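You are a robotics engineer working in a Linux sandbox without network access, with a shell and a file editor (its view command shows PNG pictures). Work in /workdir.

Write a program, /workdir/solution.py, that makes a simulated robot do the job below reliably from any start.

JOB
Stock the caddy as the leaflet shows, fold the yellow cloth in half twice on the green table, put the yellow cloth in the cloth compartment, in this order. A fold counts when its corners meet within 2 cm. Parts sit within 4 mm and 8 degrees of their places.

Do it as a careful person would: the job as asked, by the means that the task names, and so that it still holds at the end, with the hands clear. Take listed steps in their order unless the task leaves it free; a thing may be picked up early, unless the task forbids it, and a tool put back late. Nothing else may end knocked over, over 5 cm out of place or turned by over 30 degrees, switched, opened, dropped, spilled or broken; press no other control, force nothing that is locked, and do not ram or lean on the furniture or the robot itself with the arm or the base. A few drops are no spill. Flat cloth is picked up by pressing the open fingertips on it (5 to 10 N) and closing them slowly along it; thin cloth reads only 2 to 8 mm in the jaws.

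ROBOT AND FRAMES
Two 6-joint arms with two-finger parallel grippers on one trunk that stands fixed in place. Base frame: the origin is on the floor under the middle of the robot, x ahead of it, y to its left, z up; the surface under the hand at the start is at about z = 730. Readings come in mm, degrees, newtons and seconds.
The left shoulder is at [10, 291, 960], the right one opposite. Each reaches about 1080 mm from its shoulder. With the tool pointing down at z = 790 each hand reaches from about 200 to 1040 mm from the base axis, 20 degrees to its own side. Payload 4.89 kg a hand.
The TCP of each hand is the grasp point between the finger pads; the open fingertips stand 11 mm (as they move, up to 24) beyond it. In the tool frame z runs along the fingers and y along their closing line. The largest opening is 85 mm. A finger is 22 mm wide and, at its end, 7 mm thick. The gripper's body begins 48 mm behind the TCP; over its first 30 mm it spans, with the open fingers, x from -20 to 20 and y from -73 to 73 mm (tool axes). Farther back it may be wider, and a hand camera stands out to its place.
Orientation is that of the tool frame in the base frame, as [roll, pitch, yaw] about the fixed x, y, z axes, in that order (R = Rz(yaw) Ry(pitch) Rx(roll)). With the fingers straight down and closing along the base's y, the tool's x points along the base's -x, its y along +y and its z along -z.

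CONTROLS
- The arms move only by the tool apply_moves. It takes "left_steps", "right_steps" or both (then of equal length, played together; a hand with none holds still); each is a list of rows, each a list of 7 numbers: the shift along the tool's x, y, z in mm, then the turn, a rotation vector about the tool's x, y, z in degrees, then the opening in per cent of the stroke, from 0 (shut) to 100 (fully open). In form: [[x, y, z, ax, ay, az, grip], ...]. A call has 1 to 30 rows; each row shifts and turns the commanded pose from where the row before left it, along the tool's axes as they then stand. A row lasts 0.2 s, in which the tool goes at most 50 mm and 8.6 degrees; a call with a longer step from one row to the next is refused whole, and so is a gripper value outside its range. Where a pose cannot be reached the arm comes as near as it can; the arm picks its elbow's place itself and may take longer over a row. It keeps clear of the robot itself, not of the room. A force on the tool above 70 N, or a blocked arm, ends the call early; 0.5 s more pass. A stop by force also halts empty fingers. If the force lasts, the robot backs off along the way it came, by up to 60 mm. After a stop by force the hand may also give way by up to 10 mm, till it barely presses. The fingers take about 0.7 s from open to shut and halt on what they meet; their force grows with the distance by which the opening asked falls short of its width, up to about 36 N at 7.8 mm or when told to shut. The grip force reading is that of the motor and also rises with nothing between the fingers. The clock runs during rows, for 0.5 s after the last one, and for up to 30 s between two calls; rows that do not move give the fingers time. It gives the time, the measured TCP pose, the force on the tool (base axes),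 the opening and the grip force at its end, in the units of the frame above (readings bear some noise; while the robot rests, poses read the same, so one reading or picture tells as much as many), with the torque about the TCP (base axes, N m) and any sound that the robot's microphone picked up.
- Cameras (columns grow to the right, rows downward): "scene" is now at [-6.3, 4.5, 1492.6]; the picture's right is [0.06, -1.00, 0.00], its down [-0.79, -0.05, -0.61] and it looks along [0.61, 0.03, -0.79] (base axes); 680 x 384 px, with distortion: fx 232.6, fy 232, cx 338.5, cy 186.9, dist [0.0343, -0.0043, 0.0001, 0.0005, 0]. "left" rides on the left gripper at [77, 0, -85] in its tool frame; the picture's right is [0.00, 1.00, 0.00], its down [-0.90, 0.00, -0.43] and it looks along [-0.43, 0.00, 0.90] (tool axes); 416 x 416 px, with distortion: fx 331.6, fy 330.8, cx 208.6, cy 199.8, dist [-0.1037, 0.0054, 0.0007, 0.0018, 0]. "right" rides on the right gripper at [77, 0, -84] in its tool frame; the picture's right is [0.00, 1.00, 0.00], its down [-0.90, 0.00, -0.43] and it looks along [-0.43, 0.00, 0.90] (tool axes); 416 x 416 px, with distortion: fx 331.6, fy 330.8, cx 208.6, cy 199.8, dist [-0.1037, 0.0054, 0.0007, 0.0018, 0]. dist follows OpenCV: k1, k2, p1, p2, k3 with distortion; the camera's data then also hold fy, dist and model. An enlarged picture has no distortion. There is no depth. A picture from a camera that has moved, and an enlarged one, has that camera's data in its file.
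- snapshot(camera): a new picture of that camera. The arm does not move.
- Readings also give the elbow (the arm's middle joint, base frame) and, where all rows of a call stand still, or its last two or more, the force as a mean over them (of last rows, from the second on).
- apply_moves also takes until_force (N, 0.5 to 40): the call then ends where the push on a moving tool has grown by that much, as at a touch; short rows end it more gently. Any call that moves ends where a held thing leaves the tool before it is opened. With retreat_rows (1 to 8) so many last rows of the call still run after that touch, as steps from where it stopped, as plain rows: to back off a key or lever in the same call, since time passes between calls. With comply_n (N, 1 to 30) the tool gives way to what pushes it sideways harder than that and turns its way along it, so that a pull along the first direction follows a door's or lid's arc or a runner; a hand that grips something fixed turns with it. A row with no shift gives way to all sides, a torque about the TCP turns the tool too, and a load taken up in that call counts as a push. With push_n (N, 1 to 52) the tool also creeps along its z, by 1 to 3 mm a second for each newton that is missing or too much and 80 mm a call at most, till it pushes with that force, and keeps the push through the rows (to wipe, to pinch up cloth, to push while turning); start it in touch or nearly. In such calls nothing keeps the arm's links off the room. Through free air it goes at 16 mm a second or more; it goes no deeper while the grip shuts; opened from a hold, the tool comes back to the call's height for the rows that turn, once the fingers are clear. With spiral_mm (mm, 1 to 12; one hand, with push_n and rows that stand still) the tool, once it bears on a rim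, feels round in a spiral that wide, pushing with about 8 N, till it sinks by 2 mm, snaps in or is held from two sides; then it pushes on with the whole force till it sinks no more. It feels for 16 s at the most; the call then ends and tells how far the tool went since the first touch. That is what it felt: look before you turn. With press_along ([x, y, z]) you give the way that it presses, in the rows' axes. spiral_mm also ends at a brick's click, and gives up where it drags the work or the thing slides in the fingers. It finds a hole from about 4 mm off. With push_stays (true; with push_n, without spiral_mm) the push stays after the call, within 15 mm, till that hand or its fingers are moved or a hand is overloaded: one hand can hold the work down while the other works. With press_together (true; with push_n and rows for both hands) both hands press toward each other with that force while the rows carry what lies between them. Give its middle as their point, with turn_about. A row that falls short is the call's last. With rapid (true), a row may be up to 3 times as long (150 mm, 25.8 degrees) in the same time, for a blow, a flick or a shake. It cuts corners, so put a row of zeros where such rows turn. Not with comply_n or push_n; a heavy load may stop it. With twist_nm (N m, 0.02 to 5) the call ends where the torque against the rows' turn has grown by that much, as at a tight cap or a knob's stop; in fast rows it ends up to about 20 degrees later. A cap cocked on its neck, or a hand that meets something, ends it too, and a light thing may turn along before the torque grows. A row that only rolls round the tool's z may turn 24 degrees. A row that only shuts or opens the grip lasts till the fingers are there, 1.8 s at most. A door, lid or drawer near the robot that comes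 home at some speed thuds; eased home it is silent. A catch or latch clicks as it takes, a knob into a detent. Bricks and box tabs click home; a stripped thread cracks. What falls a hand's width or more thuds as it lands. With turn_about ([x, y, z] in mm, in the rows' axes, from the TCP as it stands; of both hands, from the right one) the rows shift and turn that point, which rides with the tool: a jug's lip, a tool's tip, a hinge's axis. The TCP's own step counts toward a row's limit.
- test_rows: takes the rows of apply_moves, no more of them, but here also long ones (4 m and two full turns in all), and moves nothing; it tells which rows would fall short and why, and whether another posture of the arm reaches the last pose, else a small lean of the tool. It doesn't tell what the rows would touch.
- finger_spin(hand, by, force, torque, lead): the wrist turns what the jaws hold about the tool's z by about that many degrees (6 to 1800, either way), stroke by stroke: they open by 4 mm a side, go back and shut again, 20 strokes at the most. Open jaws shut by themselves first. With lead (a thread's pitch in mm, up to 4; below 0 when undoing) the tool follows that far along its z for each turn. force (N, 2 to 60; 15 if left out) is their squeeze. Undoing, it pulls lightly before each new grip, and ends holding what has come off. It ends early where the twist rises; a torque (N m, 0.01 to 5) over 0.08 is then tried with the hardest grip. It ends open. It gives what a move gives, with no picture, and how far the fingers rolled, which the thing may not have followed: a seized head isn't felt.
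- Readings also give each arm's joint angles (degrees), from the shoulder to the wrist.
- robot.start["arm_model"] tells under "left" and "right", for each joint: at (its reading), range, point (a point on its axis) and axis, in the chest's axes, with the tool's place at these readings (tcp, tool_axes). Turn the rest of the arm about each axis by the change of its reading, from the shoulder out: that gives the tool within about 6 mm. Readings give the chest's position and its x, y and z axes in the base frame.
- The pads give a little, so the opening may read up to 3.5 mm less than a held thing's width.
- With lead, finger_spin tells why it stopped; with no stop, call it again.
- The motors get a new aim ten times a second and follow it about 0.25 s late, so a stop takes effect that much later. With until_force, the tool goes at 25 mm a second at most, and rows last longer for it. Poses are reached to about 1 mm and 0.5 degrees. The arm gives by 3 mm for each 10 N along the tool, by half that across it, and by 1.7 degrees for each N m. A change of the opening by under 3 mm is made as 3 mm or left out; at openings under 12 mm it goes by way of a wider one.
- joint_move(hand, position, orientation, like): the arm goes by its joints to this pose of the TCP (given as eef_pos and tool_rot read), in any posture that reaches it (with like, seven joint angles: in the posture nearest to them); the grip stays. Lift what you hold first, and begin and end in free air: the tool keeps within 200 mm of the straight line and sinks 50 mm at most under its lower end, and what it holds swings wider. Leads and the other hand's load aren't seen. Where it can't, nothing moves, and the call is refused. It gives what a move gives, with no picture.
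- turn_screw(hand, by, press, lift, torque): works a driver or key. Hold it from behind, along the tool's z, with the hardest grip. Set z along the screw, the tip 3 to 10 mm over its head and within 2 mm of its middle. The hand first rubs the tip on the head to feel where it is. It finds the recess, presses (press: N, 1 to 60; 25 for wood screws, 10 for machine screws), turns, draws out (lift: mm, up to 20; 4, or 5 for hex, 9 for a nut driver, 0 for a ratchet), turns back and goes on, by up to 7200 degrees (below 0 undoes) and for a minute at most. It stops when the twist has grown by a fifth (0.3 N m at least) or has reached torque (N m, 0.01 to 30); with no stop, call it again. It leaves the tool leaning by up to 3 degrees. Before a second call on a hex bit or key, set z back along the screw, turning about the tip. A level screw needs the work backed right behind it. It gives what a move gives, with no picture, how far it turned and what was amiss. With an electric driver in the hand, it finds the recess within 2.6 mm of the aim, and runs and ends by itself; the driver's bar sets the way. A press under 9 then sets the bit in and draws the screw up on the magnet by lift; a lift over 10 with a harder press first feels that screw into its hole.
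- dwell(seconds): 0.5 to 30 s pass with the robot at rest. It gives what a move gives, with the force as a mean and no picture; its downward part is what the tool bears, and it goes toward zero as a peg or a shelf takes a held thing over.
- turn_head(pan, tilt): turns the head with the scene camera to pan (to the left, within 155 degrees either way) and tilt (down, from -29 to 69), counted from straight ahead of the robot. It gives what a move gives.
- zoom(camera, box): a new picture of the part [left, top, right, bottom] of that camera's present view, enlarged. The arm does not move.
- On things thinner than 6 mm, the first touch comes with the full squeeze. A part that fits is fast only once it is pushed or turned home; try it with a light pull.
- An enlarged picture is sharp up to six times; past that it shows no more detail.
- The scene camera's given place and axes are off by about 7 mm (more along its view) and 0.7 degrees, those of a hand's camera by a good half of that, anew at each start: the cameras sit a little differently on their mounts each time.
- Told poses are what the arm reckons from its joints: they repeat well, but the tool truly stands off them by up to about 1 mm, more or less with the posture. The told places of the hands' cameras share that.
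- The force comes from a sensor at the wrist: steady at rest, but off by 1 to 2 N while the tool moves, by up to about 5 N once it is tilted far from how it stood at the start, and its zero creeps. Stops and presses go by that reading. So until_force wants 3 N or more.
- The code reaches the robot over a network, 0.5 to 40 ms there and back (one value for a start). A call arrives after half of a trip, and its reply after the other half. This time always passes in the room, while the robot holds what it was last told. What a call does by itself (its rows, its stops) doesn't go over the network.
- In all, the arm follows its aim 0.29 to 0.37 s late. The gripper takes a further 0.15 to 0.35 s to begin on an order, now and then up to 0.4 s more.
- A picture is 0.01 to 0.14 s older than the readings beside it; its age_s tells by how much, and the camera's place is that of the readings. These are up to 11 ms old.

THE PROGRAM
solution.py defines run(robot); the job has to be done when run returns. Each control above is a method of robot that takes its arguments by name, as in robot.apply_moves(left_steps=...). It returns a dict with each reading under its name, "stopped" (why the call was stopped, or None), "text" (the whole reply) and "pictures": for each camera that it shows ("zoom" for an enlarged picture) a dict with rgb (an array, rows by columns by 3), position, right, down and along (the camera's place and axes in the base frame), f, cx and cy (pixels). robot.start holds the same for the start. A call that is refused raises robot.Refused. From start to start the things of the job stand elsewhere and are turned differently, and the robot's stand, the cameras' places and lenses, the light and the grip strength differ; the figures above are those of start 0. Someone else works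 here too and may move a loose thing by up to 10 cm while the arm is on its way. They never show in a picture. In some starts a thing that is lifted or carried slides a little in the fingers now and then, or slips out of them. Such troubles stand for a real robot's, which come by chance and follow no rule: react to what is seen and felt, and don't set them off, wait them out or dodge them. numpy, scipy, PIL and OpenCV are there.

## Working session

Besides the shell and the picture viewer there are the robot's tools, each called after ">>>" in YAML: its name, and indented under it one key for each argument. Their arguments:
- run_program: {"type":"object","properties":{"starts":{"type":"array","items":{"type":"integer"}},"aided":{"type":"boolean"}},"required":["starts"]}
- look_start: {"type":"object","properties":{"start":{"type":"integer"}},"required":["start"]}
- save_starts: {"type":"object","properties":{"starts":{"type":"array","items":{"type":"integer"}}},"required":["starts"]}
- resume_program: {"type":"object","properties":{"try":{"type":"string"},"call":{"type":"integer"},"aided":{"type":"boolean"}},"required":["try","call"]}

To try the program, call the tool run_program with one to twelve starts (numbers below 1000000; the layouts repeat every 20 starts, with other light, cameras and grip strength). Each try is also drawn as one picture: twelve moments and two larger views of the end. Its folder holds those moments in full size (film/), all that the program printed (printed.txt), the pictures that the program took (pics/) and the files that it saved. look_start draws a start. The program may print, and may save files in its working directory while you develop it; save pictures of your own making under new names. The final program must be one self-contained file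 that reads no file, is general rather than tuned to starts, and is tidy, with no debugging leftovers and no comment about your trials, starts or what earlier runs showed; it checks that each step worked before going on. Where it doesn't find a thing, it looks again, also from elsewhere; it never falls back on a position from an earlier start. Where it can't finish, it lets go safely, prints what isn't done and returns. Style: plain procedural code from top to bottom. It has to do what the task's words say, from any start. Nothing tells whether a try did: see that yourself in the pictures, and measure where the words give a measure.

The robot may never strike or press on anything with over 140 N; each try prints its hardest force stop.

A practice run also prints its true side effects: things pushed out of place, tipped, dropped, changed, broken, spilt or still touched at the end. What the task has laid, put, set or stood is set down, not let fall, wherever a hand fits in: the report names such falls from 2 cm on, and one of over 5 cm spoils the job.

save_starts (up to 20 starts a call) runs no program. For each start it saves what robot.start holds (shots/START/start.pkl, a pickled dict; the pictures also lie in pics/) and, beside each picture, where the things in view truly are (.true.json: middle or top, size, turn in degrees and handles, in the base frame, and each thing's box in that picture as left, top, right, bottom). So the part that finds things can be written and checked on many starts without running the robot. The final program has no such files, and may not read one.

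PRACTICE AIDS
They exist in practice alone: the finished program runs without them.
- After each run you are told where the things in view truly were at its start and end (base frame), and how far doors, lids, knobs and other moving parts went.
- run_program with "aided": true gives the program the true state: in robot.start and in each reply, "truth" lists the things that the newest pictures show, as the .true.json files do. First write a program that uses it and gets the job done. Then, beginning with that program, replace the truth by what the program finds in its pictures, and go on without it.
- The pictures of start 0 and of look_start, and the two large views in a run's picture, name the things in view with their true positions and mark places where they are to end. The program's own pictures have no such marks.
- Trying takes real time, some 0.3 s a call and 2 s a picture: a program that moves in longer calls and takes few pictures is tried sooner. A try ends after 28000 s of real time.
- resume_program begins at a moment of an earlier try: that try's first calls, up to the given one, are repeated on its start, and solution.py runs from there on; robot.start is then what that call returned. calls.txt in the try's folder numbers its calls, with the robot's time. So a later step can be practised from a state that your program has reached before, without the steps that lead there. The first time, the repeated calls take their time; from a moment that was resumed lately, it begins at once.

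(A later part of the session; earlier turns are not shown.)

```bash
cd /workdir; ls -R runs/002_start0; cat runs/002_start0/calls.txt; head -c 5000 runs/002_start0/printed.txt | tail -c 3000
```

```text
runs/002_start0:
calls.txt
film
film.png
pics
printed.txt
solution.py

runs/002_start0/film:
00_0s.png
01_0s.png
02_0s.png
03_5s.png
04_5s.png
05_5s.png
06_5s.png
07_5s.png
08_5s.png
09_9s.png
10_9s.png
11_9s.png

runs/002_start0/pics:
000_left.json
000_left.png
000_right.json
000_right.png
000_scene.json
000_scene.png
002_zoom.json
002_zoom.png
003_zoom.json
003_zoom.png
004_zoom.json
004_zoom.png
006_right.json
006_right.png
009_right.json
009_right.png
010_zoom.json
010_zoom.png
012_right.json
012_right.png
014_right.json
014_right.png
015_zoom.json
015_zoom.png
1 1.9 s apply_moves
2 2.0 s zoom
3 2.0 s zoom
4 2.0 s zoom
5 3.8 s joint_move
6 3.8 s snapshot
7 5.1 s joint_move
8 5.1 s snapshot
9 5.1 s zoom
10 6.5 s joint_move
11 6.5 s snapshot
12 9.3 s joint_move
13 9.3 s snapshot
14 9.3 s zoom
oint angles: [-6.0, -14.5, 0.0, 124.9, 110.5, 89.7, -6.0]
left_elbow: [-44.8, 402.1, 1372.1]
right_eef_pos: [469.2, -490.1, 971.7]
right_tool_rot: [179.9, 0.1, 180.0]
right_ft_force: [0.4, -0.3, 0.2]
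right_ft_torque: [0.02, 0.07, 0.0]
right_width: 85.3
right_grasp_force: 0.1
right_joint angles: [-28.7, -8.4, 0.0, 123.6, 115.2, 89.8, -28.6]
right_elbow: [9.0, -383.8, 1379.9]
left joints allow a turn about the tool's z of: [170.0, -180.0]
right joints allow a turn about the tool's z of: [200.0, -140.0]
chest position: [-0.1, -0.0, 960.0]
chest axes: [[1.0, 0.0, 0.0001], [0.0, 1.0, 0.0], [-0.0001, 0.0, 1.0]]
head pan, tilt: [3.3, 52.3]
dict_keys(['stopped', 'text', 'time', 'left_eef_pos', 'left_tool_rot', 'left_ft_force', 'left_ft_torque', 'left_width', 'left_grasp_force', 'left_joint angles', 'left_elbow', 'right_eef_pos', 'right_tool_rot', 'right_ft_force', 'right_ft_torque', 'right_width', 'right_grasp_force', 'right_joint angles', 'right_elbow', "left joints allow a turn about the tool's z of", "right joints allow a turn about the tool's z of", 'chest position', 'chest axes', 'head pan, tilt', 'truth', 'pictures']) dict_keys([])
{'position': array([  -6.5,    4.6, 1492.6]), 'right': array([ 0.0571, -0.9984,  0.    ]), 'down': array([-0.7897, -0.0452, -0.6118]), 'along': array([ 0.6109,  0.0349, -0.791 ]), 'f': 1127.1, 'cx': 140.8, 'cy': 586.9, 'age_s': 0.093, 'rgb': (385, 680, 3)}
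time: 3.8
left_eef_pos: [433.9, 323.5, 993.2]
left_tool_rot: [180.0, 0.0, 180.0]
left_ft_force: [0.3, 0.0, 0.0]
left_ft_torque: [0.0, 0.04, 0.0]
left_width: 85.3
left_grasp_force: 0.1
left_joint angles: [-5.8, -14.3, 0.0, 124.7, 110.4, 90.0, -5.8]
left_elbow: [-44.1, 402.9, 1372.1]
right_eef_pos: [619.7, -119.4, 949.7]
right_tool_rot: [-179.8, 0.0, -180.0]
right_ft_force: [0.1, -0.7, -0.3]
right_ft_torque: [0.08, 0.01, 0.0]
right_width: 85.3
right_grasp_force: 0.1
right_joint angles: [16.1, 22.6, 0.0, 91.5, 114.0, 90.2, 16.1]
right_elbow: [215.1, -368.2, 1352.1]
chest position: [-0.0, 0.1, 960.0]
chest axes: [[1.0, 0.0003, 0.0], [-0.0003, 1.0, 0.0], [0.0, 0.0, 1.0]]
head pan, tilt: [3.3, 52.3]
{'position': array([ 483.5, -139.2,  955.1]), 'right': array([6.0e-04, 1.0e+00, 1.7e-03]), 'down': array([ 0.9022, -0.0013,  0.4314]), 'along': array([ 0.4314,  0.0013, -0.9022]), 'f': 443.3, 'cx': 209.6, 'cy': 196.1, 'age_s': 0.116, 'rgb': (416, 416, 3)}
time: 6.5
left_eef_pos: [433.8, 323.7, 993.2]
left_tool_rot: [180.0, 0.0, 180.0]
left_ft_force: [0.4, 0.2, 0.5]
left_ft_torque: [-0.03, 0.05, 0.0]
left_width: 85.3
left_grasp_force: 0.1
left_joint angles: [-5.9, -14.3, 0.0, 124.7, 110.4, 90.0, -5.9]
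left_elbow: [-44.0, 402.0, 1371.9]
right_eef_pos: [719.3, -99.9, 949.9]
right_tool_rot: [-179.9, 29.7, -179.9]
right_ft_force: [0.2, 0.3, 0.7]
right_ft_torque: [-0.06, 0.07, -0.01]
right_width: 85.3
right_grasp_force: 0.1
right_joint angles: [18.3, 28.3, 0.0, 96.1, 152.8, 99.0, 16.0]
right_elbow: [248.9, -349.9, 1334.0]
chest position: [-0.0, -0.0, 960.0]
chest axes: [[1.0, 0.0001, 0
```

View /workdir/runs/002_start0/pics/002_zoom.png

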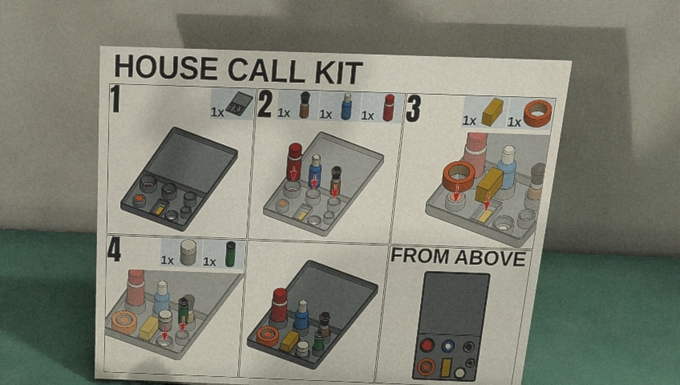

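```bash
cd /workdir; cat > mont.py <<'E'
import sys,cv2,numpy as np
def mont(files,out,cols=3,h=416,labels=True):
    ims=[]
    for f in files:
        m=cv2.imread(f) if isinstance(f,str) else f
        s=h/m.shape[0]; m=cv2.resize(m,None,fx=s,fy=s,interpolation=cv2.INTER_AREA if s<1 else cv2.INTER_CUBIC)
        if labels and isinstance(f,str): cv2.putText(m,f.split('/')[-1][:-4],(3,14),0,0.45,(255,0,255),1)
        ims.append(m)
    w=max(m.shape[1] for m in ims); hh=max(m.shape[0] for m in ims)
    ims=[np.pad(m,((0,hh-m.shape[0]),(0,w-m.shape[1]),(0,0))) for m in ims]
    while len(ims)%cols: ims.append(ims[0]*0)
    cv2.imwrite(out,np.vstack([np.hstack(ims[i:i+cols]) for i in range(0,len(ims),cols)]))
if __name__=='__main__':
    mont(sys.argv[4:],sys.argv[1],int(sys.argv[2]),int(sys.argv[3]))
E
cd runs/002_start0/pics; python3 /workdir/mont.py /workdir/pics/m.png 3 600 006_right.png 009_right.png 010_zoom.png 012_right.png 014_right.png 015_zoom.png
```

```text
(no output)
```

View /workdir/pics/m.png

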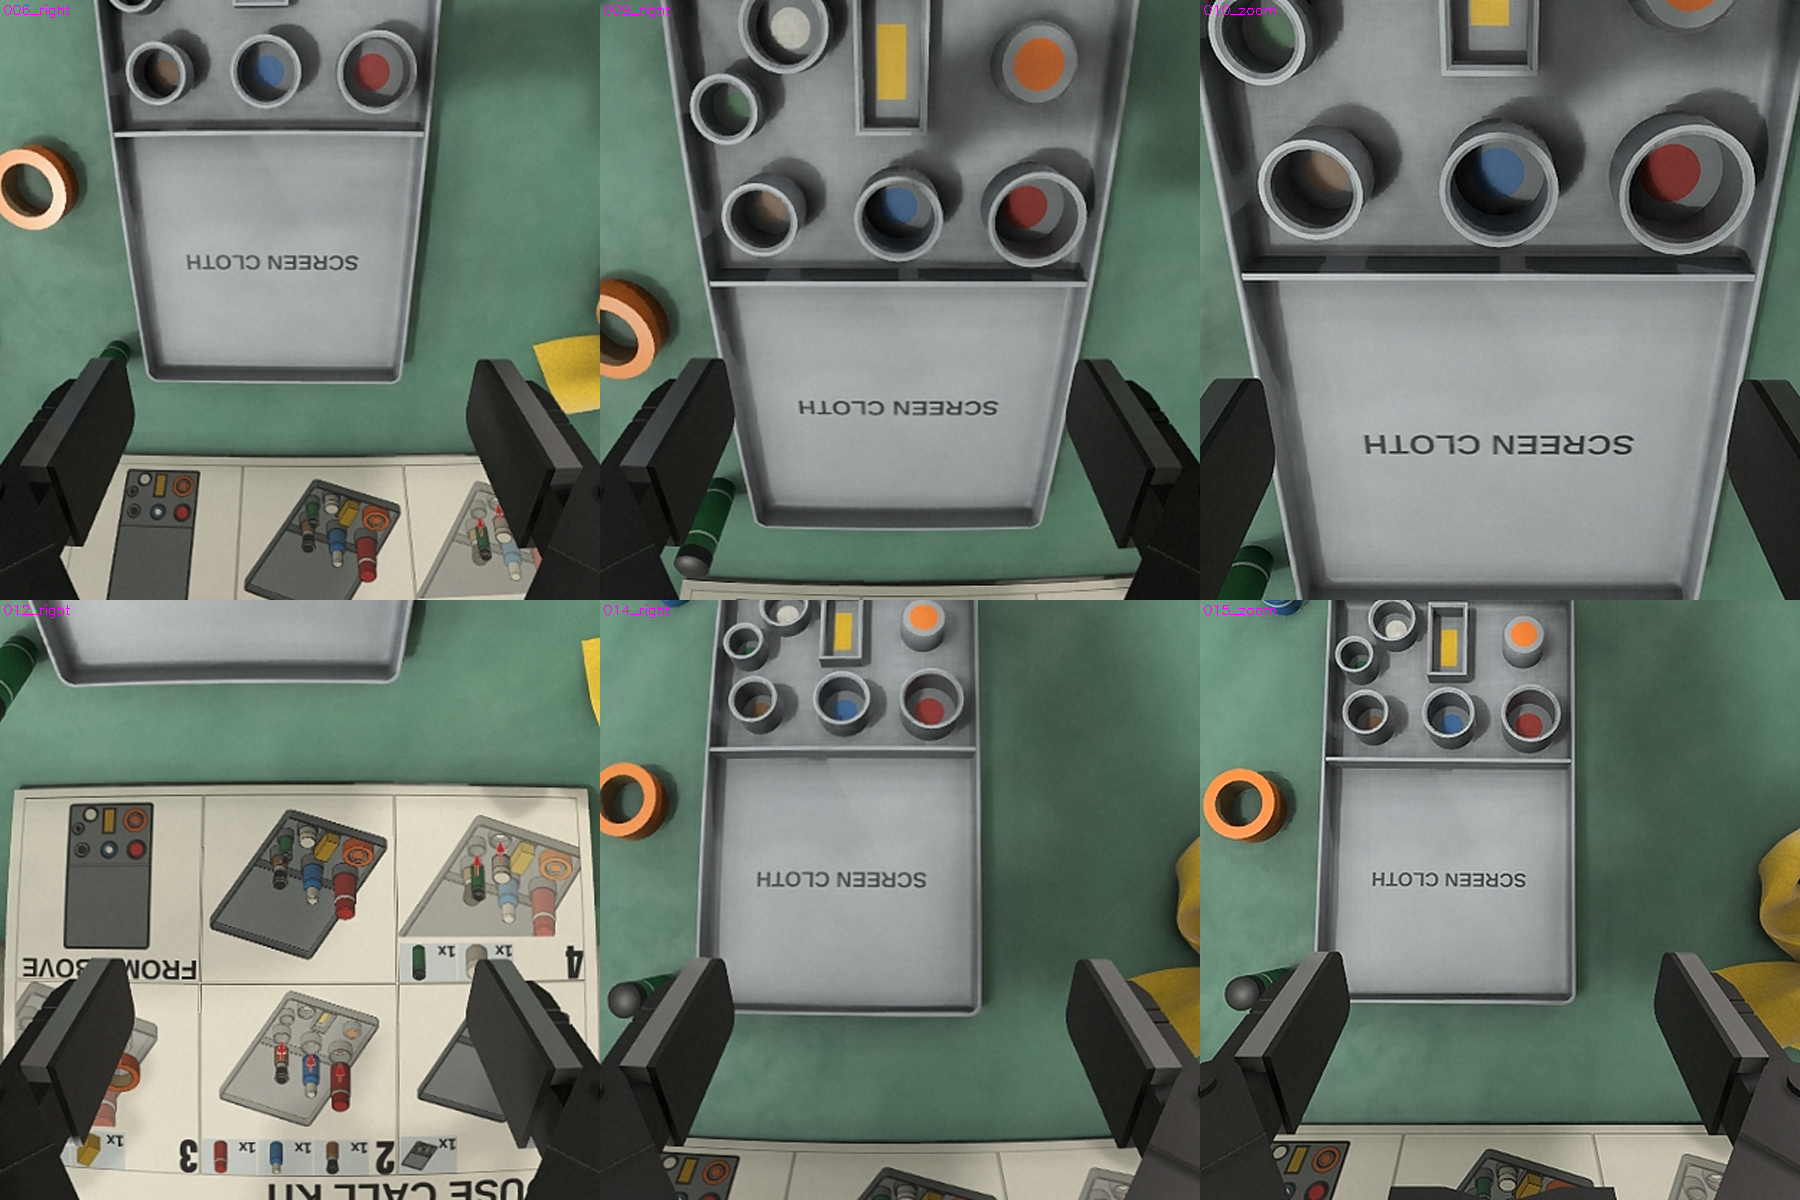

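```bash
cd /workdir; head -n1 runs/002_start0/printed.txt | cut -c1-3500; python3 -c "
import json
for i in (6,8,11,15):
    for c in ['scene','left','right']:
        for t in json.load(open(f'shots/{i}/pics/000_{c}.true.json'))['things']:
            if t['name']=='leaflet': print(i,t)
import numpy as np
for i in range(20):
    for t in json.load(open(f'shots/{i}/pics/000_scene.true.json'))['things']:
        if t['name']=='yellow cloth': print(i,t['centre'],t['own_corners'],t['top_z'])
"
python3 -c "
import cv2
m=cv2.imread('runs/002_start0/pics/002_zoom.png')[40:385,90:580]
cv2.imwrite('pics/m.png',cv2.resize(m,None,fx=3,fy=3,interpolation=cv2.INTER_CUBIC))"
```

```text
[{'name': 'contact spray can', 'centre': [747.0, -401.0, 778.0], 'size': [35.0, 35.0, 96.0], 'yaw': 171.0, 'tilt': 0, 'foot_top_z': [730.0, 826.0]}, {'name': 'screen cleaner', 'centre': [442.0, -277.0, 775.0], 'size': [30.0, 30.0, 90.0], 'yaw': 162.0, 'tilt': 0, 'foot_top_z': [730.0, 820.0]}, {'name': 'dusting brush', 'centre': [653.0, -380.0, 768.0], 'size': [27.0, 27.0, 76.0], 'yaw': -91.0, 'tilt': 0, 'foot_top_z': [730.0, 806.0]}, {'name': 'solder dispenser', 'centre': [745.0, -260.0, 761.0], 'size': [21.0, 21.0, 62.0], 'yaw': 87.0, 'tilt': 0, 'foot_top_z': [730.0, 792.0]}, {'name': 'heat paste', 'centre': [655.0, -486.0, 749.0], 'size': [28.0, 28.0, 38.0], 'yaw': -60.0, 'tilt': 0, 'foot_top_z': [730.0, 768.0]}, {'name': 'orange tape roll', 'centre': [615.0, -293.0, 739.0], 'size': [52.0, 52.0, 19.0], 'yaw': 176.0, 'tilt': 0, 'foot_top_z': [730.0, 749.0]}, {'name': 'fuse pack', 'centre': [599.0, -402.0, 745.0], 'size': [22.0, 50.0, 30.0], 'yaw': 14.0, 'tilt': 0, 'foot_top_z': [730.0, 760.0]}, {'name': 'yellow cloth', 'centre': [707.0, 153.0, 746.0], 'corners': [[789.0, 88.0, 748.0], [753.0, 238.0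, 736.0], [601.0, 190.0, 735.0], [738.0, 56.0, 731.0]], 'top_z': 786.0, 'own_corners': [[601.0, 190.0, 735.0], [647.0, 145.0, 733.0], [738.0, 56.0, 731.0], [735.0, 212.0, 755.0]], 'lies_open': 0.32}, {'name': 'green table', 'top': [748.0, 28.0, 730.0], 'size': [1125.0, 680.0], 'yaw': -90.0}, {'name': 'cloth compartment', 'top': [669.0, -140.0, 736.0], 'size': [178.0, 170.0], 'yaw': -90.0}, {'name': 'grey caddy', 'centre': [603.0, -140.0, 744.0], 'size': [186.0, 310.0, 28.0], 'yaw': -90.0, 'tilt': 0, 'foot_top_z': [730.0, 758.0]}, {'name': 'folded blue t-shirt', 'centre': [638.0, -752.0, 759.0], 'size': [286.0, 372.0, 20.0], 'yaw': -89.0, 'tilt': 0, 'foot_top_z': [746.0, 771.0]}]
6 {'name': 'leaflet', 'centre': [956.0, -208.0, 863.0], 'size': [420.0, 193.0, 265.0], 'yaw': -82.0, 'tilt': 0, 'foot_top_z': [730.0, 995.0], 'box': [370, 58, 495, 145]}
6 {'name': 'leaflet', 'centre': [956.0, -208.0, 863.0], 'size': [420.0, 193.0, 265.0], 'yaw': -82.0, 'tilt': 0, 'foot_top_z': [730.0, 995.0], 'box': [-18, 317, 139, 429]}
6 {'name': 'leaflet', 'centre': [956.0, -208.0, 863.0], 'size': [420.0, 193.0, 265.0], 'yaw': -82.0, 'tilt': 0, 'foot_top_z': [730.0, 995.0], 'box': [114, 263, 440, 428]}
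8 {'name': 'leaflet', 'centre': [898.0, -245.0, 863.0], 'size': [420.0, 193.0, 265.0], 'yaw': -97.0, 'tilt': 0, 'foot_top_z': [730.0, 995.0], 'box': [324, 41, 443, 130]}
8 {'name': 'leaflet', 'centre': [898.0, -245.0, 863.0], 'size': [420.0, 193.0, 265.0], 'yaw': -97.0, 'tilt': 0, 'foot_top_z': [730.0, 995.0], 'box': [-21, 250, 148, 429]}
8 {'name': 'leaflet', 'centre': [898.0, -245.0, 863.0], 'size': [420.0, 193.0, 265.0], 'yaw': -97.0, 'tilt': 0, 'foot_top_z': [730.0, 995.0], 'box': [196, 270, 439, 430]}
11 {'name': 'leaflet', 'centre': [843.0, 78.0, 863.0], 'size': [420.0, 193.0, 265.0], 'yaw': -91.0, 'tilt': 0, 'foot_top_z': [730.0, 995.0], 'box': [296, 72, 412, 161]}
11 {'name': 'leaflet', 'centre': [843.0, 78.0, 863.0], 'size': [420.0, 193.0, 265.0], 'yaw': -91.0, 'tilt': 0, 'foot_top_z': [730.0, 995.0], 'box': [-21, 255, 288, 429]}
11 {'name': 'leaflet', 'centre': [843.0, 78.0, 863.0], 'size': [420.0, 193.0, 265.0], 'yaw': -91.0, 'tilt': 0, 'foot_top_z': [730.0, 995.0], 'box': [299, 228, 440, 429]}
15 {'name': 'leaflet', 'centre': [898.0, 39.0, 863.0], 'size': [420.0, 193.0, 265.0], 'yaw': -93.0, 'tilt': 0, 'foot_top_z': [730.0, 995.0], 'box': [353, 13, 505, 135]}
15 {'name': 'leaflet', 'centre': [898.0, 39.0, 863.0], 'size': [420.0, 193.0, 265.0], 'yaw': -93.0, 'tilt': 0, 'foot_top_z': [730.0, 995.0], 'box': [-20, 269, 238, 430]}
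15 {'name': 'leaflet', 'centre': [898.0, 39.0, 863.0], 'size': [420.0, 193.0, 265.0], 'yaw': -93.0, 'tilt': 0, 'foot_top_z': [730.0, 995.0], 'box': [255, 221, 440, 430]}
0 [707.0, 153.0, 746.0] [[601.0, 190.0, 735.0], [647.0, 145.0, 733.0], [738.0, 56.0, 731.0], [735.0, 212.0, 755.0]] 786.0
1 [697.0, 168.0, 752.0] [[603.0, 175.0, 740.0], [665.0, 158.0, 730.0], [784.0, 118.0, 731.0], [667.0, 207.0, 732.0]] 797.0
2 [614.0, 165.0, 753.0] [[528.0, 190.0, 737.0], [576.0, 127.0, 731.0], [685.0, 92.0, 731.0], [590.0, 226.0, 731.0]] 813.0
3 [696.0, 179.0, 746.0] [[607.0, 249.0, 735.0], [641.0, 184.0, 731.0], [723.0, 81.0, 731.0], [770.0, 237.0, 736.0]] 782.0
4 [724.0, 212.0, 750.0] [[631.0, 226.0, 732.0], [696.0, 205.0, 731.0], [835.0, 177.0, 731.0], [705.0, 236.0, 737.0]] 790.0
5 [738.0, 242.0, 749.0] [[654.0, 287.0, 731.0], [688.0, 223.0, 730.0], [808.0, 166.0, 731.0], [713.0, 296.0, 733.0]] 787.0
6 [654.0, 283.0, 749.0] [[555.0, 275.0, 735.0], [609.0, 260.0, 731.0], [727.0, 216.0, 731.0], [654.0, 322.0, 750.0]] 788.0
7 [634.0, 149.0, 748.0] [[541.0, 184.0, 736.0], [581.0, 135.0, 731.0], [693.0, 65.0, 731.0], [655.0, 209.0, 741.0]] 783.0
8 [640.0, 64.0, 748.0] [[557.0, 124.0, 743.0], [580.0, 51.0, 730.0], [679.0, -16.0, 731.0], [782.0, 79.0, 731.0]] 786.0
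9 [863.0, 164.0, 748.0] [[783.0, 220.0, 731.0], [806.0, 180.0, 731.0], [900.0, 71.0, 731.0], [879.0, 215.0, 740.0]] 791.0
10 [721.0, 160.0, 748.0] [[626.0, 194.0, 736.0], [677.0, 154.0, 731.0], [779.0, 78.0, 731.0], [730.0, 251.0, 731.0]] 791.0
11 [625.0, 322.0, 746.0] [[528.0, 359.0, 733.0], [579.0, 323.0, 731.0], [692.0, 241.0, 731.0], [642.0, 381.0, 734.0]] 787.0
12 [686.0, 162.0, 749.0] [[591.0, 151.0, 736.0], [641.0, 138.0, 731.0], [781.0, 122.0, 731.0], [643.0, 231.0, 731.0]] 790.0
13 [821.0, 394.0, 751.0] [[732.0, 382.0, 735.0], [785.0, 374.0, 730.0], [914.0, 369.0, 731.0], [783.0, 452.0, 731.0]] 795.0
14 [734.0, 133.0, 745.0] [[631.0, 187.0, 744.0], [672.0, 129.0, 731.0], [805.0, 60.0, 731.0], [846.0, 217.0, 731.0]] 781.0
15 [588.0, 366.0, 746.0] [[477.0, 368.0, 733.0], [540.0, 346.0, 731.0], [679.0, 301.0, 733.0], [593.0, 468.0, 734.0]] 784.0
16 [742.0, 244.0, 747.0] [[661.0, 299.0, 731.0], [683.0, 232.0, 731.0], [812.0, 161.0, 731.0], [759.0, 279.0, 742.0]] 780.0
17 [784.0, 297.0, 750.0] [[689.0, 281.0, 739.0], [750.0, 279.0, 731.0], [889.0, 261.0, 731.0], [728.0, 325.0, 731.0]] 799.0
18 [878.0, 298.0, 747.0] [[764.0, 292.0, 732.0], [825.0, 266.0, 731.0], [974.0, 271.0, 731.0], [870.0, 325.0, 765.0]] 780.0
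19 [725.0, 131.0, 748.0] [[627.0, 170.0, 738.0], [650.0, 109.0, 731.0], [761.0, 36.0, 731.0], [758.0, 181.0, 759.0]] 781.0
```

View /workdir/pics/m.png

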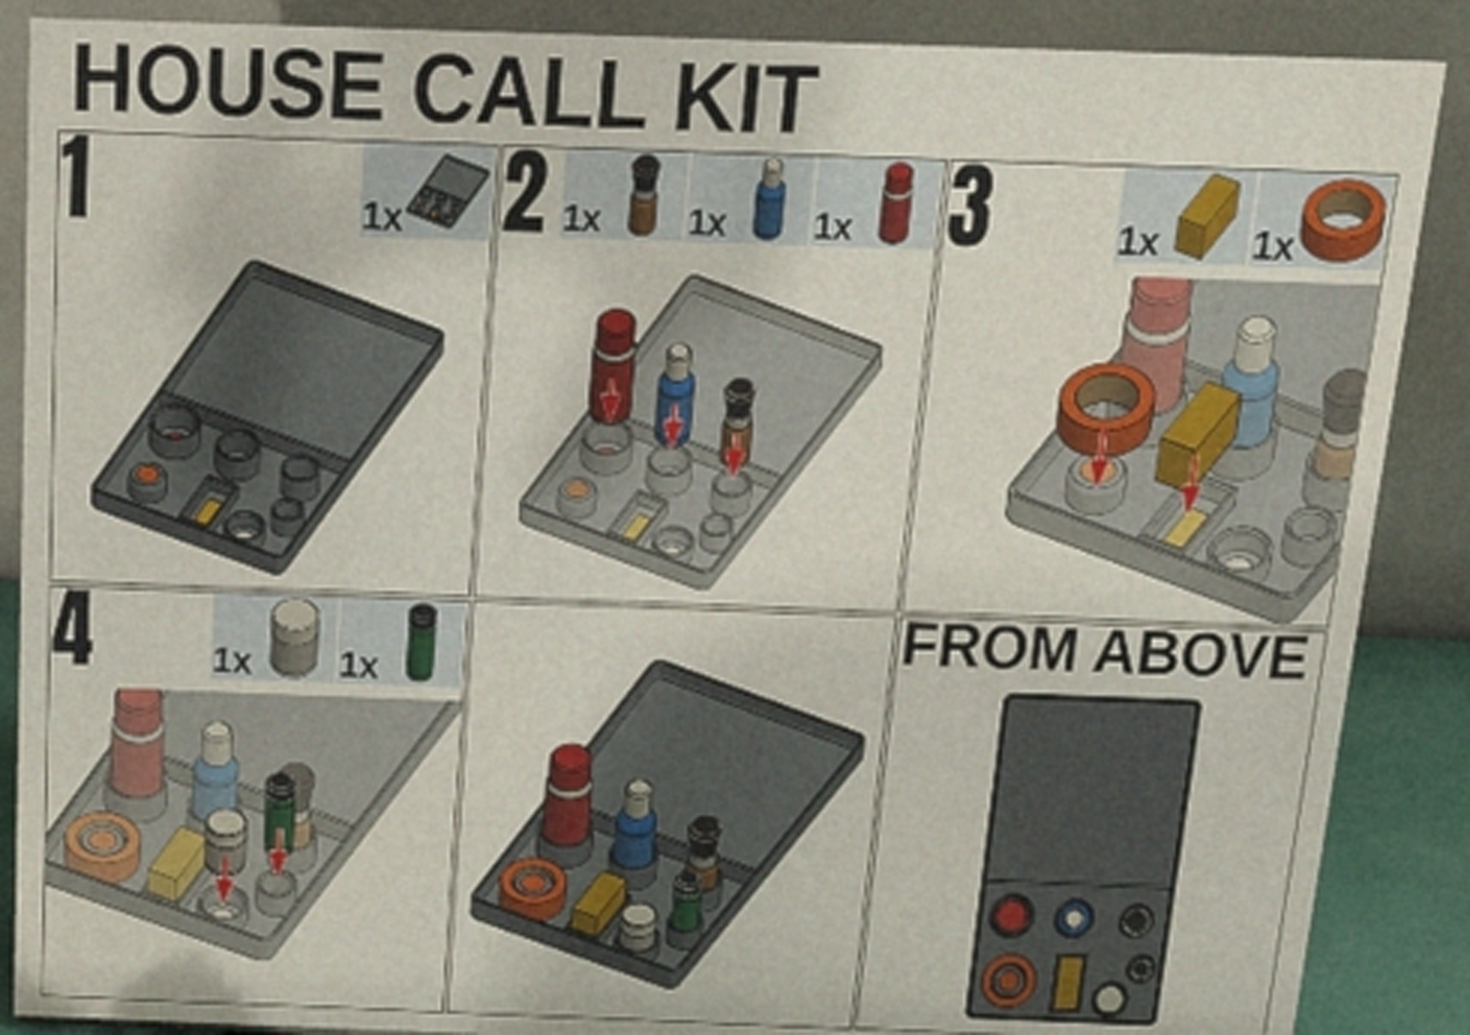

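View /workdir/runs/002_start0/film.png

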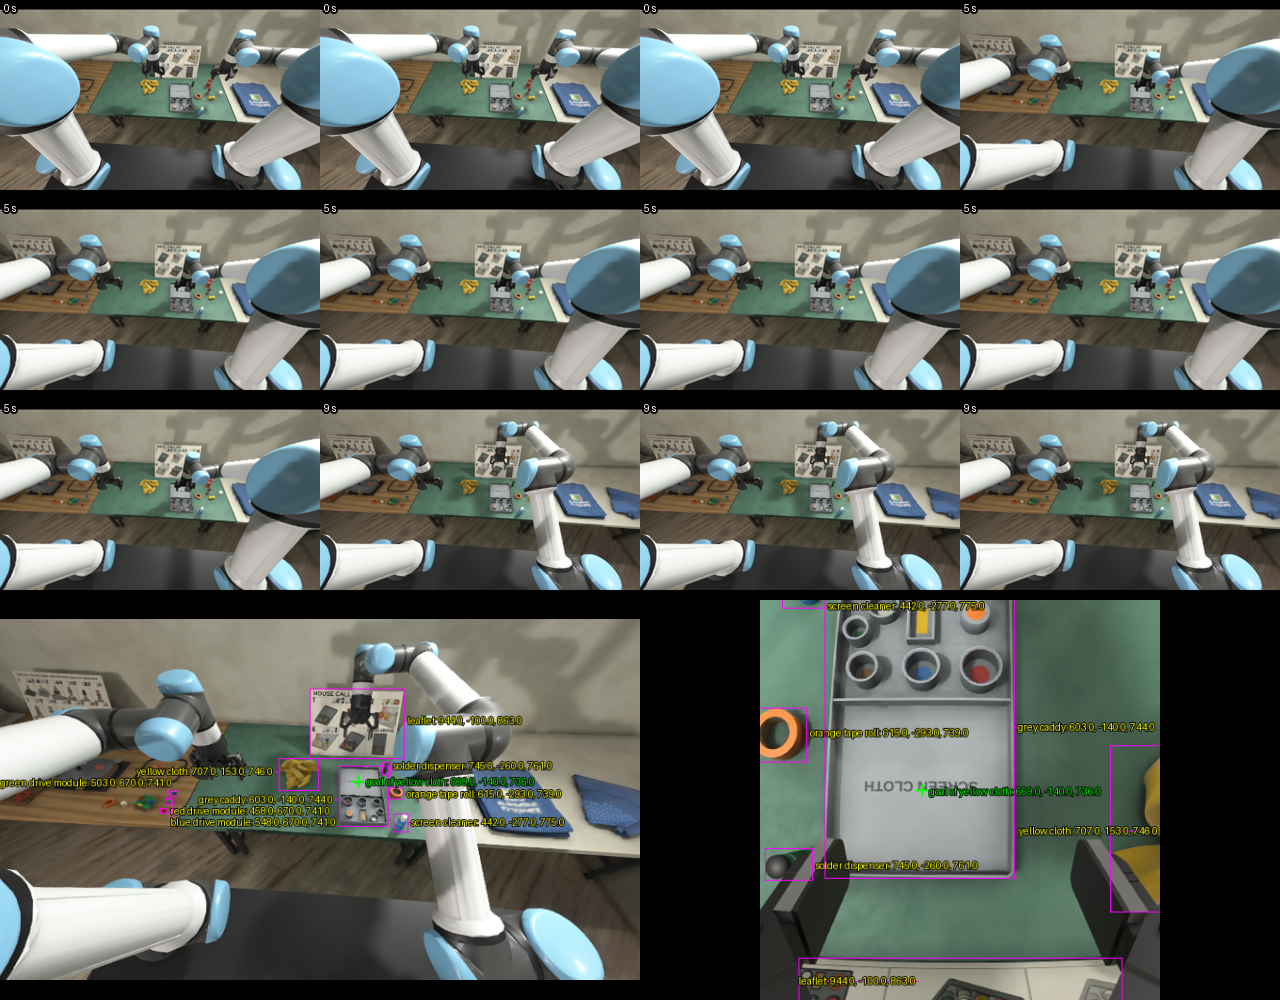

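```bash
mkdir -p /workdir/dev; cd /workdir; cat > dev/lib0.py <<'E'
import numpy as np, cv2, time, pickle
from scipy.spatial.transform import Rotation as Rot
S={}
def begin(robot):
    S['robot']=robot; S['r']=robot.start
    S['grip']={h:min(100,robot.start[h+'_width']/85*100) if robot.start[h+'_width']>12 else 0 for h in('left','right')}
def call(name,**kw):
    r=getattr(S['robot'],name)(**kw)
    if 'left_eef_pos' in r: S['r']=r
    return r
def pose(h):
    r=S['r']; return np.array(r[h+'_eef_pos'],float),Rot.from_euler('xyz',r[h+'_tool_rot'],degrees=True).as_matrix()
def down(yaw=0,lean=0,side=0):
    return Rot.from_euler('z',yaw,degrees=True).as_matrix()@np.diag([-1.,1,-1])@Rot.from_euler('yx',[-lean,side],degrees=True).as_matrix()
def move(left=None,right=None,step=45,turn=8,wait=0,**kw):
    ways={h:w for h,w in(('left',left),('right',right)) if w is not None}
    cur={h:pose(h) for h in ways}; rows={h:[] for h in ways}
    for k in range(len(next(iter(ways.values())))):
        n=1; seg={}
        for h,w in ways.items():
            p,R,g=(list(w[k])+[None,None])[:3]
            p0,R0=cur[h]; p=p0 if p is None else np.array(p,float); R=R0 if R is None else R
            rv=Rot.from_matrix(R0.T@R).as_rotvec()
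            n=max(n,int(np.ceil(np.linalg.norm(p-p0)/step)),int(np.ceil(np.degrees(np.linalg.norm(rv))/turn)))
            seg[h]=(p0,R0,p,rv,g); cur[h]=(p,R)
        for h,(p0,R0,p,rv,g) in seg.items():
            g0=S['grip'][h]; g=g0 if g is None else g
            for i in range(n):
                Ri=R0@Rot.from_rotvec(rv*i/n).as_matrix()
                rows[h].append([*map(float,Ri.T@(p-p0)/n),*map(float,np.degrees(rv)/n),float(g)])
            S['grip'][h]=g
    for h in rows: rows[h]+=[[0,0,0,0,0,0,float(S['grip'][h])]]*wait
    N=len(next(iter(rows.values())))
    for i in range(0,N,30):
        r=call('apply_moves',**{h+'_steps':v[i:i+30] for h,v in rows.items()},**kw)
        if r['stopped']: print('STOP',r['stopped']); break
    return r
def go(h,p=None,R=None,g=None,**kw): return move(**{h:[(p,R,g)]},**kw)
def grip(h,gs,**kw):
    S['grip'][h]=gs[-1]
    return call('apply_moves',**{h+'_steps':[[0,0,0,0,0,0,float(g)] for g in gs]},**kw)
def st(h,tag=''):
    r=S['r']; print(tag,'t',r['time'],h,r[h+'_eef_pos'],r[h+'_tool_rot'],'F',r[h+'_ft_force'],'w',r[h+'_width'],'gf',r[h+'_grasp_force'],r['stopped'])
def proj(c,P):
    P=np.atleast_2d(np.array(P,float))-c['position']
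    x=P@c['right']/(P@c['along']); y=P@c['down']/(P@c['along'])
    if 'dist' in c:
        k1,k2,p1,p2,k3=c['dist']; r2=x*x+y*y; f=1+k1*r2+k2*r2*r2
        x,y=x*f+2*p1*x*y+p2*(r2+2*x*x),y*f+p1*(r2+2*y*y)+2*p2*x*y
    return np.c_[c['f']*x+c['cx'],c.get('fy',c['f'])*y+c['cy']]
def zoom_at(P,size):
    c=S.get('scene') or S['robot'].start['pictures'].get('scene')
    if c is None: c=S['scene']=call('snapshot',camera='scene')['pictures']['scene']
    u=proj(c,P)[0]; hh=size/2*c['f']/((np.array(P)-c['position'])@c['along']); w=hh*680/384
    b=[max(0,u[0]-w),max(0,u[1]-hh),min(680,u[0]+w),min(384,u[1]+hh)]
    return call('zoom',camera='scene',box=[int(v) for v in b])
def truth(r,name):
    for t in r.get('truth') or []:
        if t['name']==name: return t
def cloth(r,tag=''):
    t=truth(r,'yellow cloth')
    if t: print(tag,'cloth',t['centre'],t['own_corners'],t.get('lies_open'),{k:v for k,v in t.items() if k not in('name','centre','own_corners','lies_open','corners')})
    return t
E
cat > dev/e1.py <<'E'
def run(robot):
    begin(robot); t0=time.time()
    c=cloth(robot.start)
    go('left',[450,400,1000],down())
    zoom_at(c['centre'],260)
    # table touch
    go('left',[520,330,770],down(),35); st('left','above')
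    go('left',[520,330,740],step=3,until_force=4); st('left','touch')
    call('dwell',seconds=0.5); st('left','dwell')
    grip('left',[35,35]); st('left','zero rows')
    p,R=pose('left'); go('left',p-[0,0,2]); st('left','2 deeper')
    grip('left',[35,35]); st('left','zero rows')
    grip('left',[35,35]); st('left','zero rows')
    go('left',[520,330,800]); st('left')
    P=np.array(c['own_corners'][0]); C=np.array(c['centre'])
    d=(C-P)[:2]; d/=np.linalg.norm(d)
    q=P[:2]+d*18
    yaw=np.degrees(np.arctan2(d[1],d[0]))
    go('left',[*q,850],down(yaw),45); st('left','over')
    call('snapshot',camera='left')
    go('left',[*q,775])
    go('left',[*q,745],step=3,until_force=5); st('left','touch')
    call('snapshot',camera='left')
    grip('left',[40,35,30,25,20,15,10,5,0,0,0],push_n=7); st('left','shut')
    call('snapshot',camera='left')
    print('real',time.time()-t0)
    go('left',[*q,900]); st('left','lift')
    cloth(zoom_at([*q,820],400))
    go('left',[620,220,1200],down()); st('left','lift')
    cloth(zoom_at([620,220,1000],600))
    call('dwell',seconds=2)
    cloth(zoom_at([620,220,1000],600))
    print('real',time.time()-t0)
    move(left=[([760,220,1130],),([480,220,780],)],step=25); st('left')
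    cloth(zoom_at([650,220,730],450))
    grip('left',[100]); go('left',[450,400,1000])
    cloth(zoom_at([650,220,730],450))
    print('real',time.time()-t0)
E
cat dev/lib0.py dev/e1.py > solution.py
```

```text
(no output)
```

>>> run_program:
  starts: [0]
  aided: true

```text
start 0: the program ran to its end; ended at 38 s after 28 calls; force stops 0; side effects: none; picture: runs/003_start0/film.png
truly, at the start (base frame, mm): contact spray can middle [747.0, -401.0, 778.0], turned 171.0 degrees; screen cleaner middle [442.0, -277.0, 775.0], turned 162.0 degrees; dusting brush middle [653.0, -380.0, 768.0], turned -91.0 degrees; solder dispenser middle [745.0, -260.0, 761.0], turned 87.0 degrees; heat paste middle [655.0, -486.0, 749.0], turned -60.0 degrees; orange tape roll middle [615.0, -293.0, 739.0], turned 176.0 degrees; fuse pack middle [599.0, -402.0, 745.0], turned 14.0 degrees; yellow cloth middle [707.0, 153.0, 746.0], its own corners [[601.0, 190.0, 735.0], [647.0, 145.0, 733.0], [738.0, 56.0, 731.0], [735.0, 212.0, 755.0]], 32% lying open; green table top [748.0, 28.0, 730.0], turned -90.0 degrees; cloth compartment top [669.0, -140.0, 736.0], turned -90.0 degrees; grey caddy middle [603.0, -140.0, 744.0], turned -90.0 degrees; folded blue t-shirt middle [638.0, -752.0, 759.0], turned -89.0 degrees
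truly, at the end (base frame, mm): contact spray can middle [747.0, -401.0, 778.0], turned 171.0 degrees; screen cleaner middle [442.0, -277.0, 775.0], turned 162.0 degrees; dusting brush middle [653.0, -380.0, 768.0], turned -91.0 degrees; solder dispenser middle [745.0, -260.0, 761.0], turned 87.0 degrees; heat paste middle [655.0, -486.0, 749.0], turned -60.0 degrees; orange tape roll middle [615.0, -293.0, 739.0], turned 176.0 degrees; fuse pack middle [599.0, -402.0, 745.0], turned 14.0 degrees; yellow cloth middle [637.0, 217.0, 739.0], its own corners [[461.0, 233.0, 750.0], [642.0, 245.0, 731.0], [795.0, 204.0, 733.0], [599.0, 255.0, 731.0]], 34% lying open; green table top [748.0, 28.0, 730.0], turned -90.0 degrees; cloth compartment top [669.0, -140.0, 736.0], turned -90.0 degrees; grey caddy middle [603.0, -140.0, 744.0], turned -90.0 degrees; red drive module middle [458.0, 670.0, 741.0], turned -90.0 degrees; green drive module middle [503.0, 670.0, 741.0], turned -90.0 degrees; blue drive module middle [548.0, 670.0, 741.0], turned -90.0 degrees; folded blue t-shirt middle [638.0, -752.0, 759.0], turned -89.0 degrees; neck board middle [493.0, 760.0, 742.0], turned -110.0 degrees
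, 180.0] F [0.7, 0.0, 0.6] w 29.9 gf 0.1 stopped in row 8 (left hand): the force on the tool changed by as much as was asked; the commanded pose now lies on the row's line, as far along as the tool got
dwell t 7.4 left [519.8, 331.1, 753.3] [180.0, 0.0, 180.0] F [0.4, 0.2, 0.7] w 29.9 gf 0.1 None
zero rows t 8.5 left [519.8, 331.1, 753.3] [180.0, -0.1, 180.0] F [0.5, 0.2, 0.8] w 29.9 gf 0.0 None
2 deeper t 9.4 left [519.8, 331.1, 753.3] [180.0, 0.0, 180.0] F [-1.0, 0.4, 5.9] w 29.9 gf 0.1 None
zero rows t 10.5 left [519.8, 331.1, 753.3] [180.0, 0.0, 180.0] F [-1.2, 0.2, 6.0] w 29.9 gf 0.0 None
zero rows t 11.6 left [519.8, 331.1, 753.3] [180.0, 0.0, 180.0] F [-1.2, 0.1, 6.1] w 29.9 gf 0.1 None
 t 12.7 left [519.9, 329.7, 798.3] [180.0, 0.0, 180.0] F [0.3, 0.3, -0.1] w 29.9 gf 0.1 None
over t 14.4 left [617.9, 183.5, 849.1] [179.7, -0.4, 160.8] F [0.3, -0.3, 0.1] w 38.0 gf 0.0 None
STOP stopped in row 10 (left hand): the force on the tool changed by as much as was asked; the commanded pose now lies on the row's line, as far along as the tool got
touch t 18.1 left [618.3, 183.7, 753.9] [179.9, -0.3, 160.8] F [0.2, 0.5, 1.4] w 38.0 gf 0.1 stopped in row 10 (left hand): the force on the tool changed by as much as was asked; the commanded pose now lies on the row's line, as far along as the tool got
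shut t 22.4 left [619.0, 183.2, 754.7] [-179.9, 0.2, 160.6] F [-1.1, -1.5, 9.1] w 2.1 gf 35.3 None
real 45.62691402435303
lift t 23.9 left [618.3, 184.1, 896.4] [180.0, -0.1, 160.7] F [0.3, 0.1, -0.2] w 2.1 gf 35.4 None
 cloth [690.0, 155.0, 782.0] [[603.0, 189.0, 872.0], [631.0, 150.0, 733.0], [735.0, 55.0, 733.0], [715.0, 266.0, 732.0]] 0.34 {'top_z': 904.0}
lift t 26.1 left [620.0, 219.2, 1200.2] [179.8, -0.1, 179.9] F [-0.2, 0.2, 0.0] w 2.1 gf 35.5 None
 cloth [656.0, 223.0, 1041.0] [[604.0, 219.0, 1176.0], [650.0, 275.0, 977.0], [726.0, 213.0, 868.0], [645.0, 303.0, 1011.0]] 0.11 {'top_z': 1209.0}
 cloth [655.0, 218.0, 1041.0] [[604.0, 219.0, 1176.0], [645.0, 269.0, 975.0], [727.0, 200.0, 868.0], [642.0, 297.0, 1009.0]] 0.11 {'top_z': 1209.0}
real 74.11791443824768
 t 34.4 left [480.8, 219.3, 779.5] [179.8, 0.0, 179.9] F [0.5, 0.3, 0.2] w 2.1 gf 35.7 None
 cloth [637.0, 214.0, 745.0] [[465.0, 219.0, 755.0], [642.0, 245.0, 732.0], [795.0, 203.0, 733.0], [599.0, 255.0, 731.0]] 0.3 {'top_z': 789.0}
 cloth [637.0, 217.0, 739.0] [[461.0, 233.0, 750.0], [642.0, 245.0, 731.0], [795.0, 204.0, 733.0], [599.0, 255.0, 731.0]] 0.34 {'top_z': 774.0}
real 107.27592015266418
```

```bash
cd /workdir; d=$(ls -d runs/* | tail -1); cat $d/printed.txt; python3 mont.py pics/m.png 3 384 $(ls $d/pics/*.png | tail -n +4)
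```

```text
 cloth [707.0, 153.0, 746.0] [[601.0, 190.0, 735.0], [647.0, 145.0, 733.0], [738.0, 56.0, 731.0], [735.0, 212.0, 755.0]] 0.32 {'top_z': 786.0}
above t 4.3 left [519.1, 330.6, 769.9] [179.9, -0.2, 180.0] F [0.7, 0.0, 0.1] w 29.9 gf 0.1 None
STOP stopped in row 8 (left hand): the force on the tool changed by as much as was asked; the commanded pose now lies on the row's line, as far along as the tool got
touch t 6.4 left [519.8, 331.1, 753.3] [180.0, -0.1, 180.0] F [0.7, 0.0, 0.6] w 29.9 gf 0.1 stopped in row 8 (left hand): the force on the tool changed by as much as was asked; the commanded pose now lies on the row's line, as far along as the tool got
dwell t 7.4 left [519.8, 331.1, 753.3] [180.0, 0.0, 180.0] F [0.4, 0.2, 0.7] w 29.9 gf 0.1 None
zero rows t 8.5 left [519.8, 331.1, 753.3] [180.0, -0.1, 180.0] F [0.5, 0.2, 0.8] w 29.9 gf 0.0 None
2 deeper t 9.4 left [519.8, 331.1, 753.3] [180.0, 0.0, 180.0] F [-1.0, 0.4, 5.9] w 29.9 gf 0.1 None
zero rows t 10.5 left [519.8, 331.1, 753.3] [180.0, 0.0, 180.0] F [-1.2, 0.2, 6.0] w 29.9 gf 0.0 None
zero rows t 11.6 left [519.8, 331.1, 753.3] [180.0, 0.0, 180.0] F [-1.2, 0.1, 6.1] w 29.9 gf 0.1 None
 t 12.7 left [519.9, 329.7, 798.3] [180.0, 0.0, 180.0] F [0.3, 0.3, -0.1] w 29.9 gf 0.1 None
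over t 14.4 left [617.9, 183.5, 849.1] [179.7, -0.4, 160.8] F [0.3, -0.3, 0.1] w 38.0 gf 0.0 None
STOP stopped in row 10 (left hand): the force on the tool changed by as much as was asked; the commanded pose now lies on the row's line, as far along as the tool got
touch t 18.1 left [618.3, 183.7, 753.9] [179.9, -0.3, 160.8] F [0.2, 0.5, 1.4] w 38.0 gf 0.1 stopped in row 10 (left hand): the force on the tool changed by as much as was asked; the commanded pose now lies on the row's line, as far along as the tool got
shut t 22.4 left [619.0, 183.2, 754.7] [-179.9, 0.2, 160.6] F [-1.1, -1.5, 9.1] w 2.1 gf 35.3 None
real 45.62691402435303
lift t 23.9 left [618.3, 184.1, 896.4] [180.0, -0.1, 160.7] F [0.3, 0.1, -0.2] w 2.1 gf 35.4 None
 cloth [690.0, 155.0, 782.0] [[603.0, 189.0, 872.0], [631.0, 150.0, 733.0], [735.0, 55.0, 733.0], [715.0, 266.0, 732.0]] 0.34 {'top_z': 904.0}
lift t 26.1 left [620.0, 219.2, 1200.2] [179.8, -0.1, 179.9] F [-0.2, 0.2, 0.0] w 2.1 gf 35.5 None
 cloth [656.0, 223.0, 1041.0] [[604.0, 219.0, 1176.0], [650.0, 275.0, 977.0], [726.0, 213.0, 868.0], [645.0, 303.0, 1011.0]] 0.11 {'top_z': 1209.0}
 cloth [655.0, 218.0, 1041.0] [[604.0, 219.0, 1176.0], [645.0, 269.0, 975.0], [727.0, 200.0, 868.0], [642.0, 297.0, 1009.0]] 0.11 {'top_z': 1209.0}
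real 74.11791443824768
 t 34.4 left [480.8, 219.3, 779.5] [179.8, 0.0, 179.9] F [0.5, 0.3, 0.2] w 2.1 gf 35.7 None
 cloth [637.0, 214.0, 745.0] [[465.0, 219.0, 755.0], [642.0, 245.0, 732.0], [795.0, 203.0, 733.0], [599.0, 255.0, 731.0]] 0.3 {'top_z': 789.0}
 cloth [637.0, 217.0, 739.0] [[461.0, 233.0, 750.0], [642.0, 245.0, 731.0], [795.0, 204.0, 733.0], [599.0, 255.0, 731.0]] 0.34 {'top_z': 774.0}
real 107.27592015266418
```

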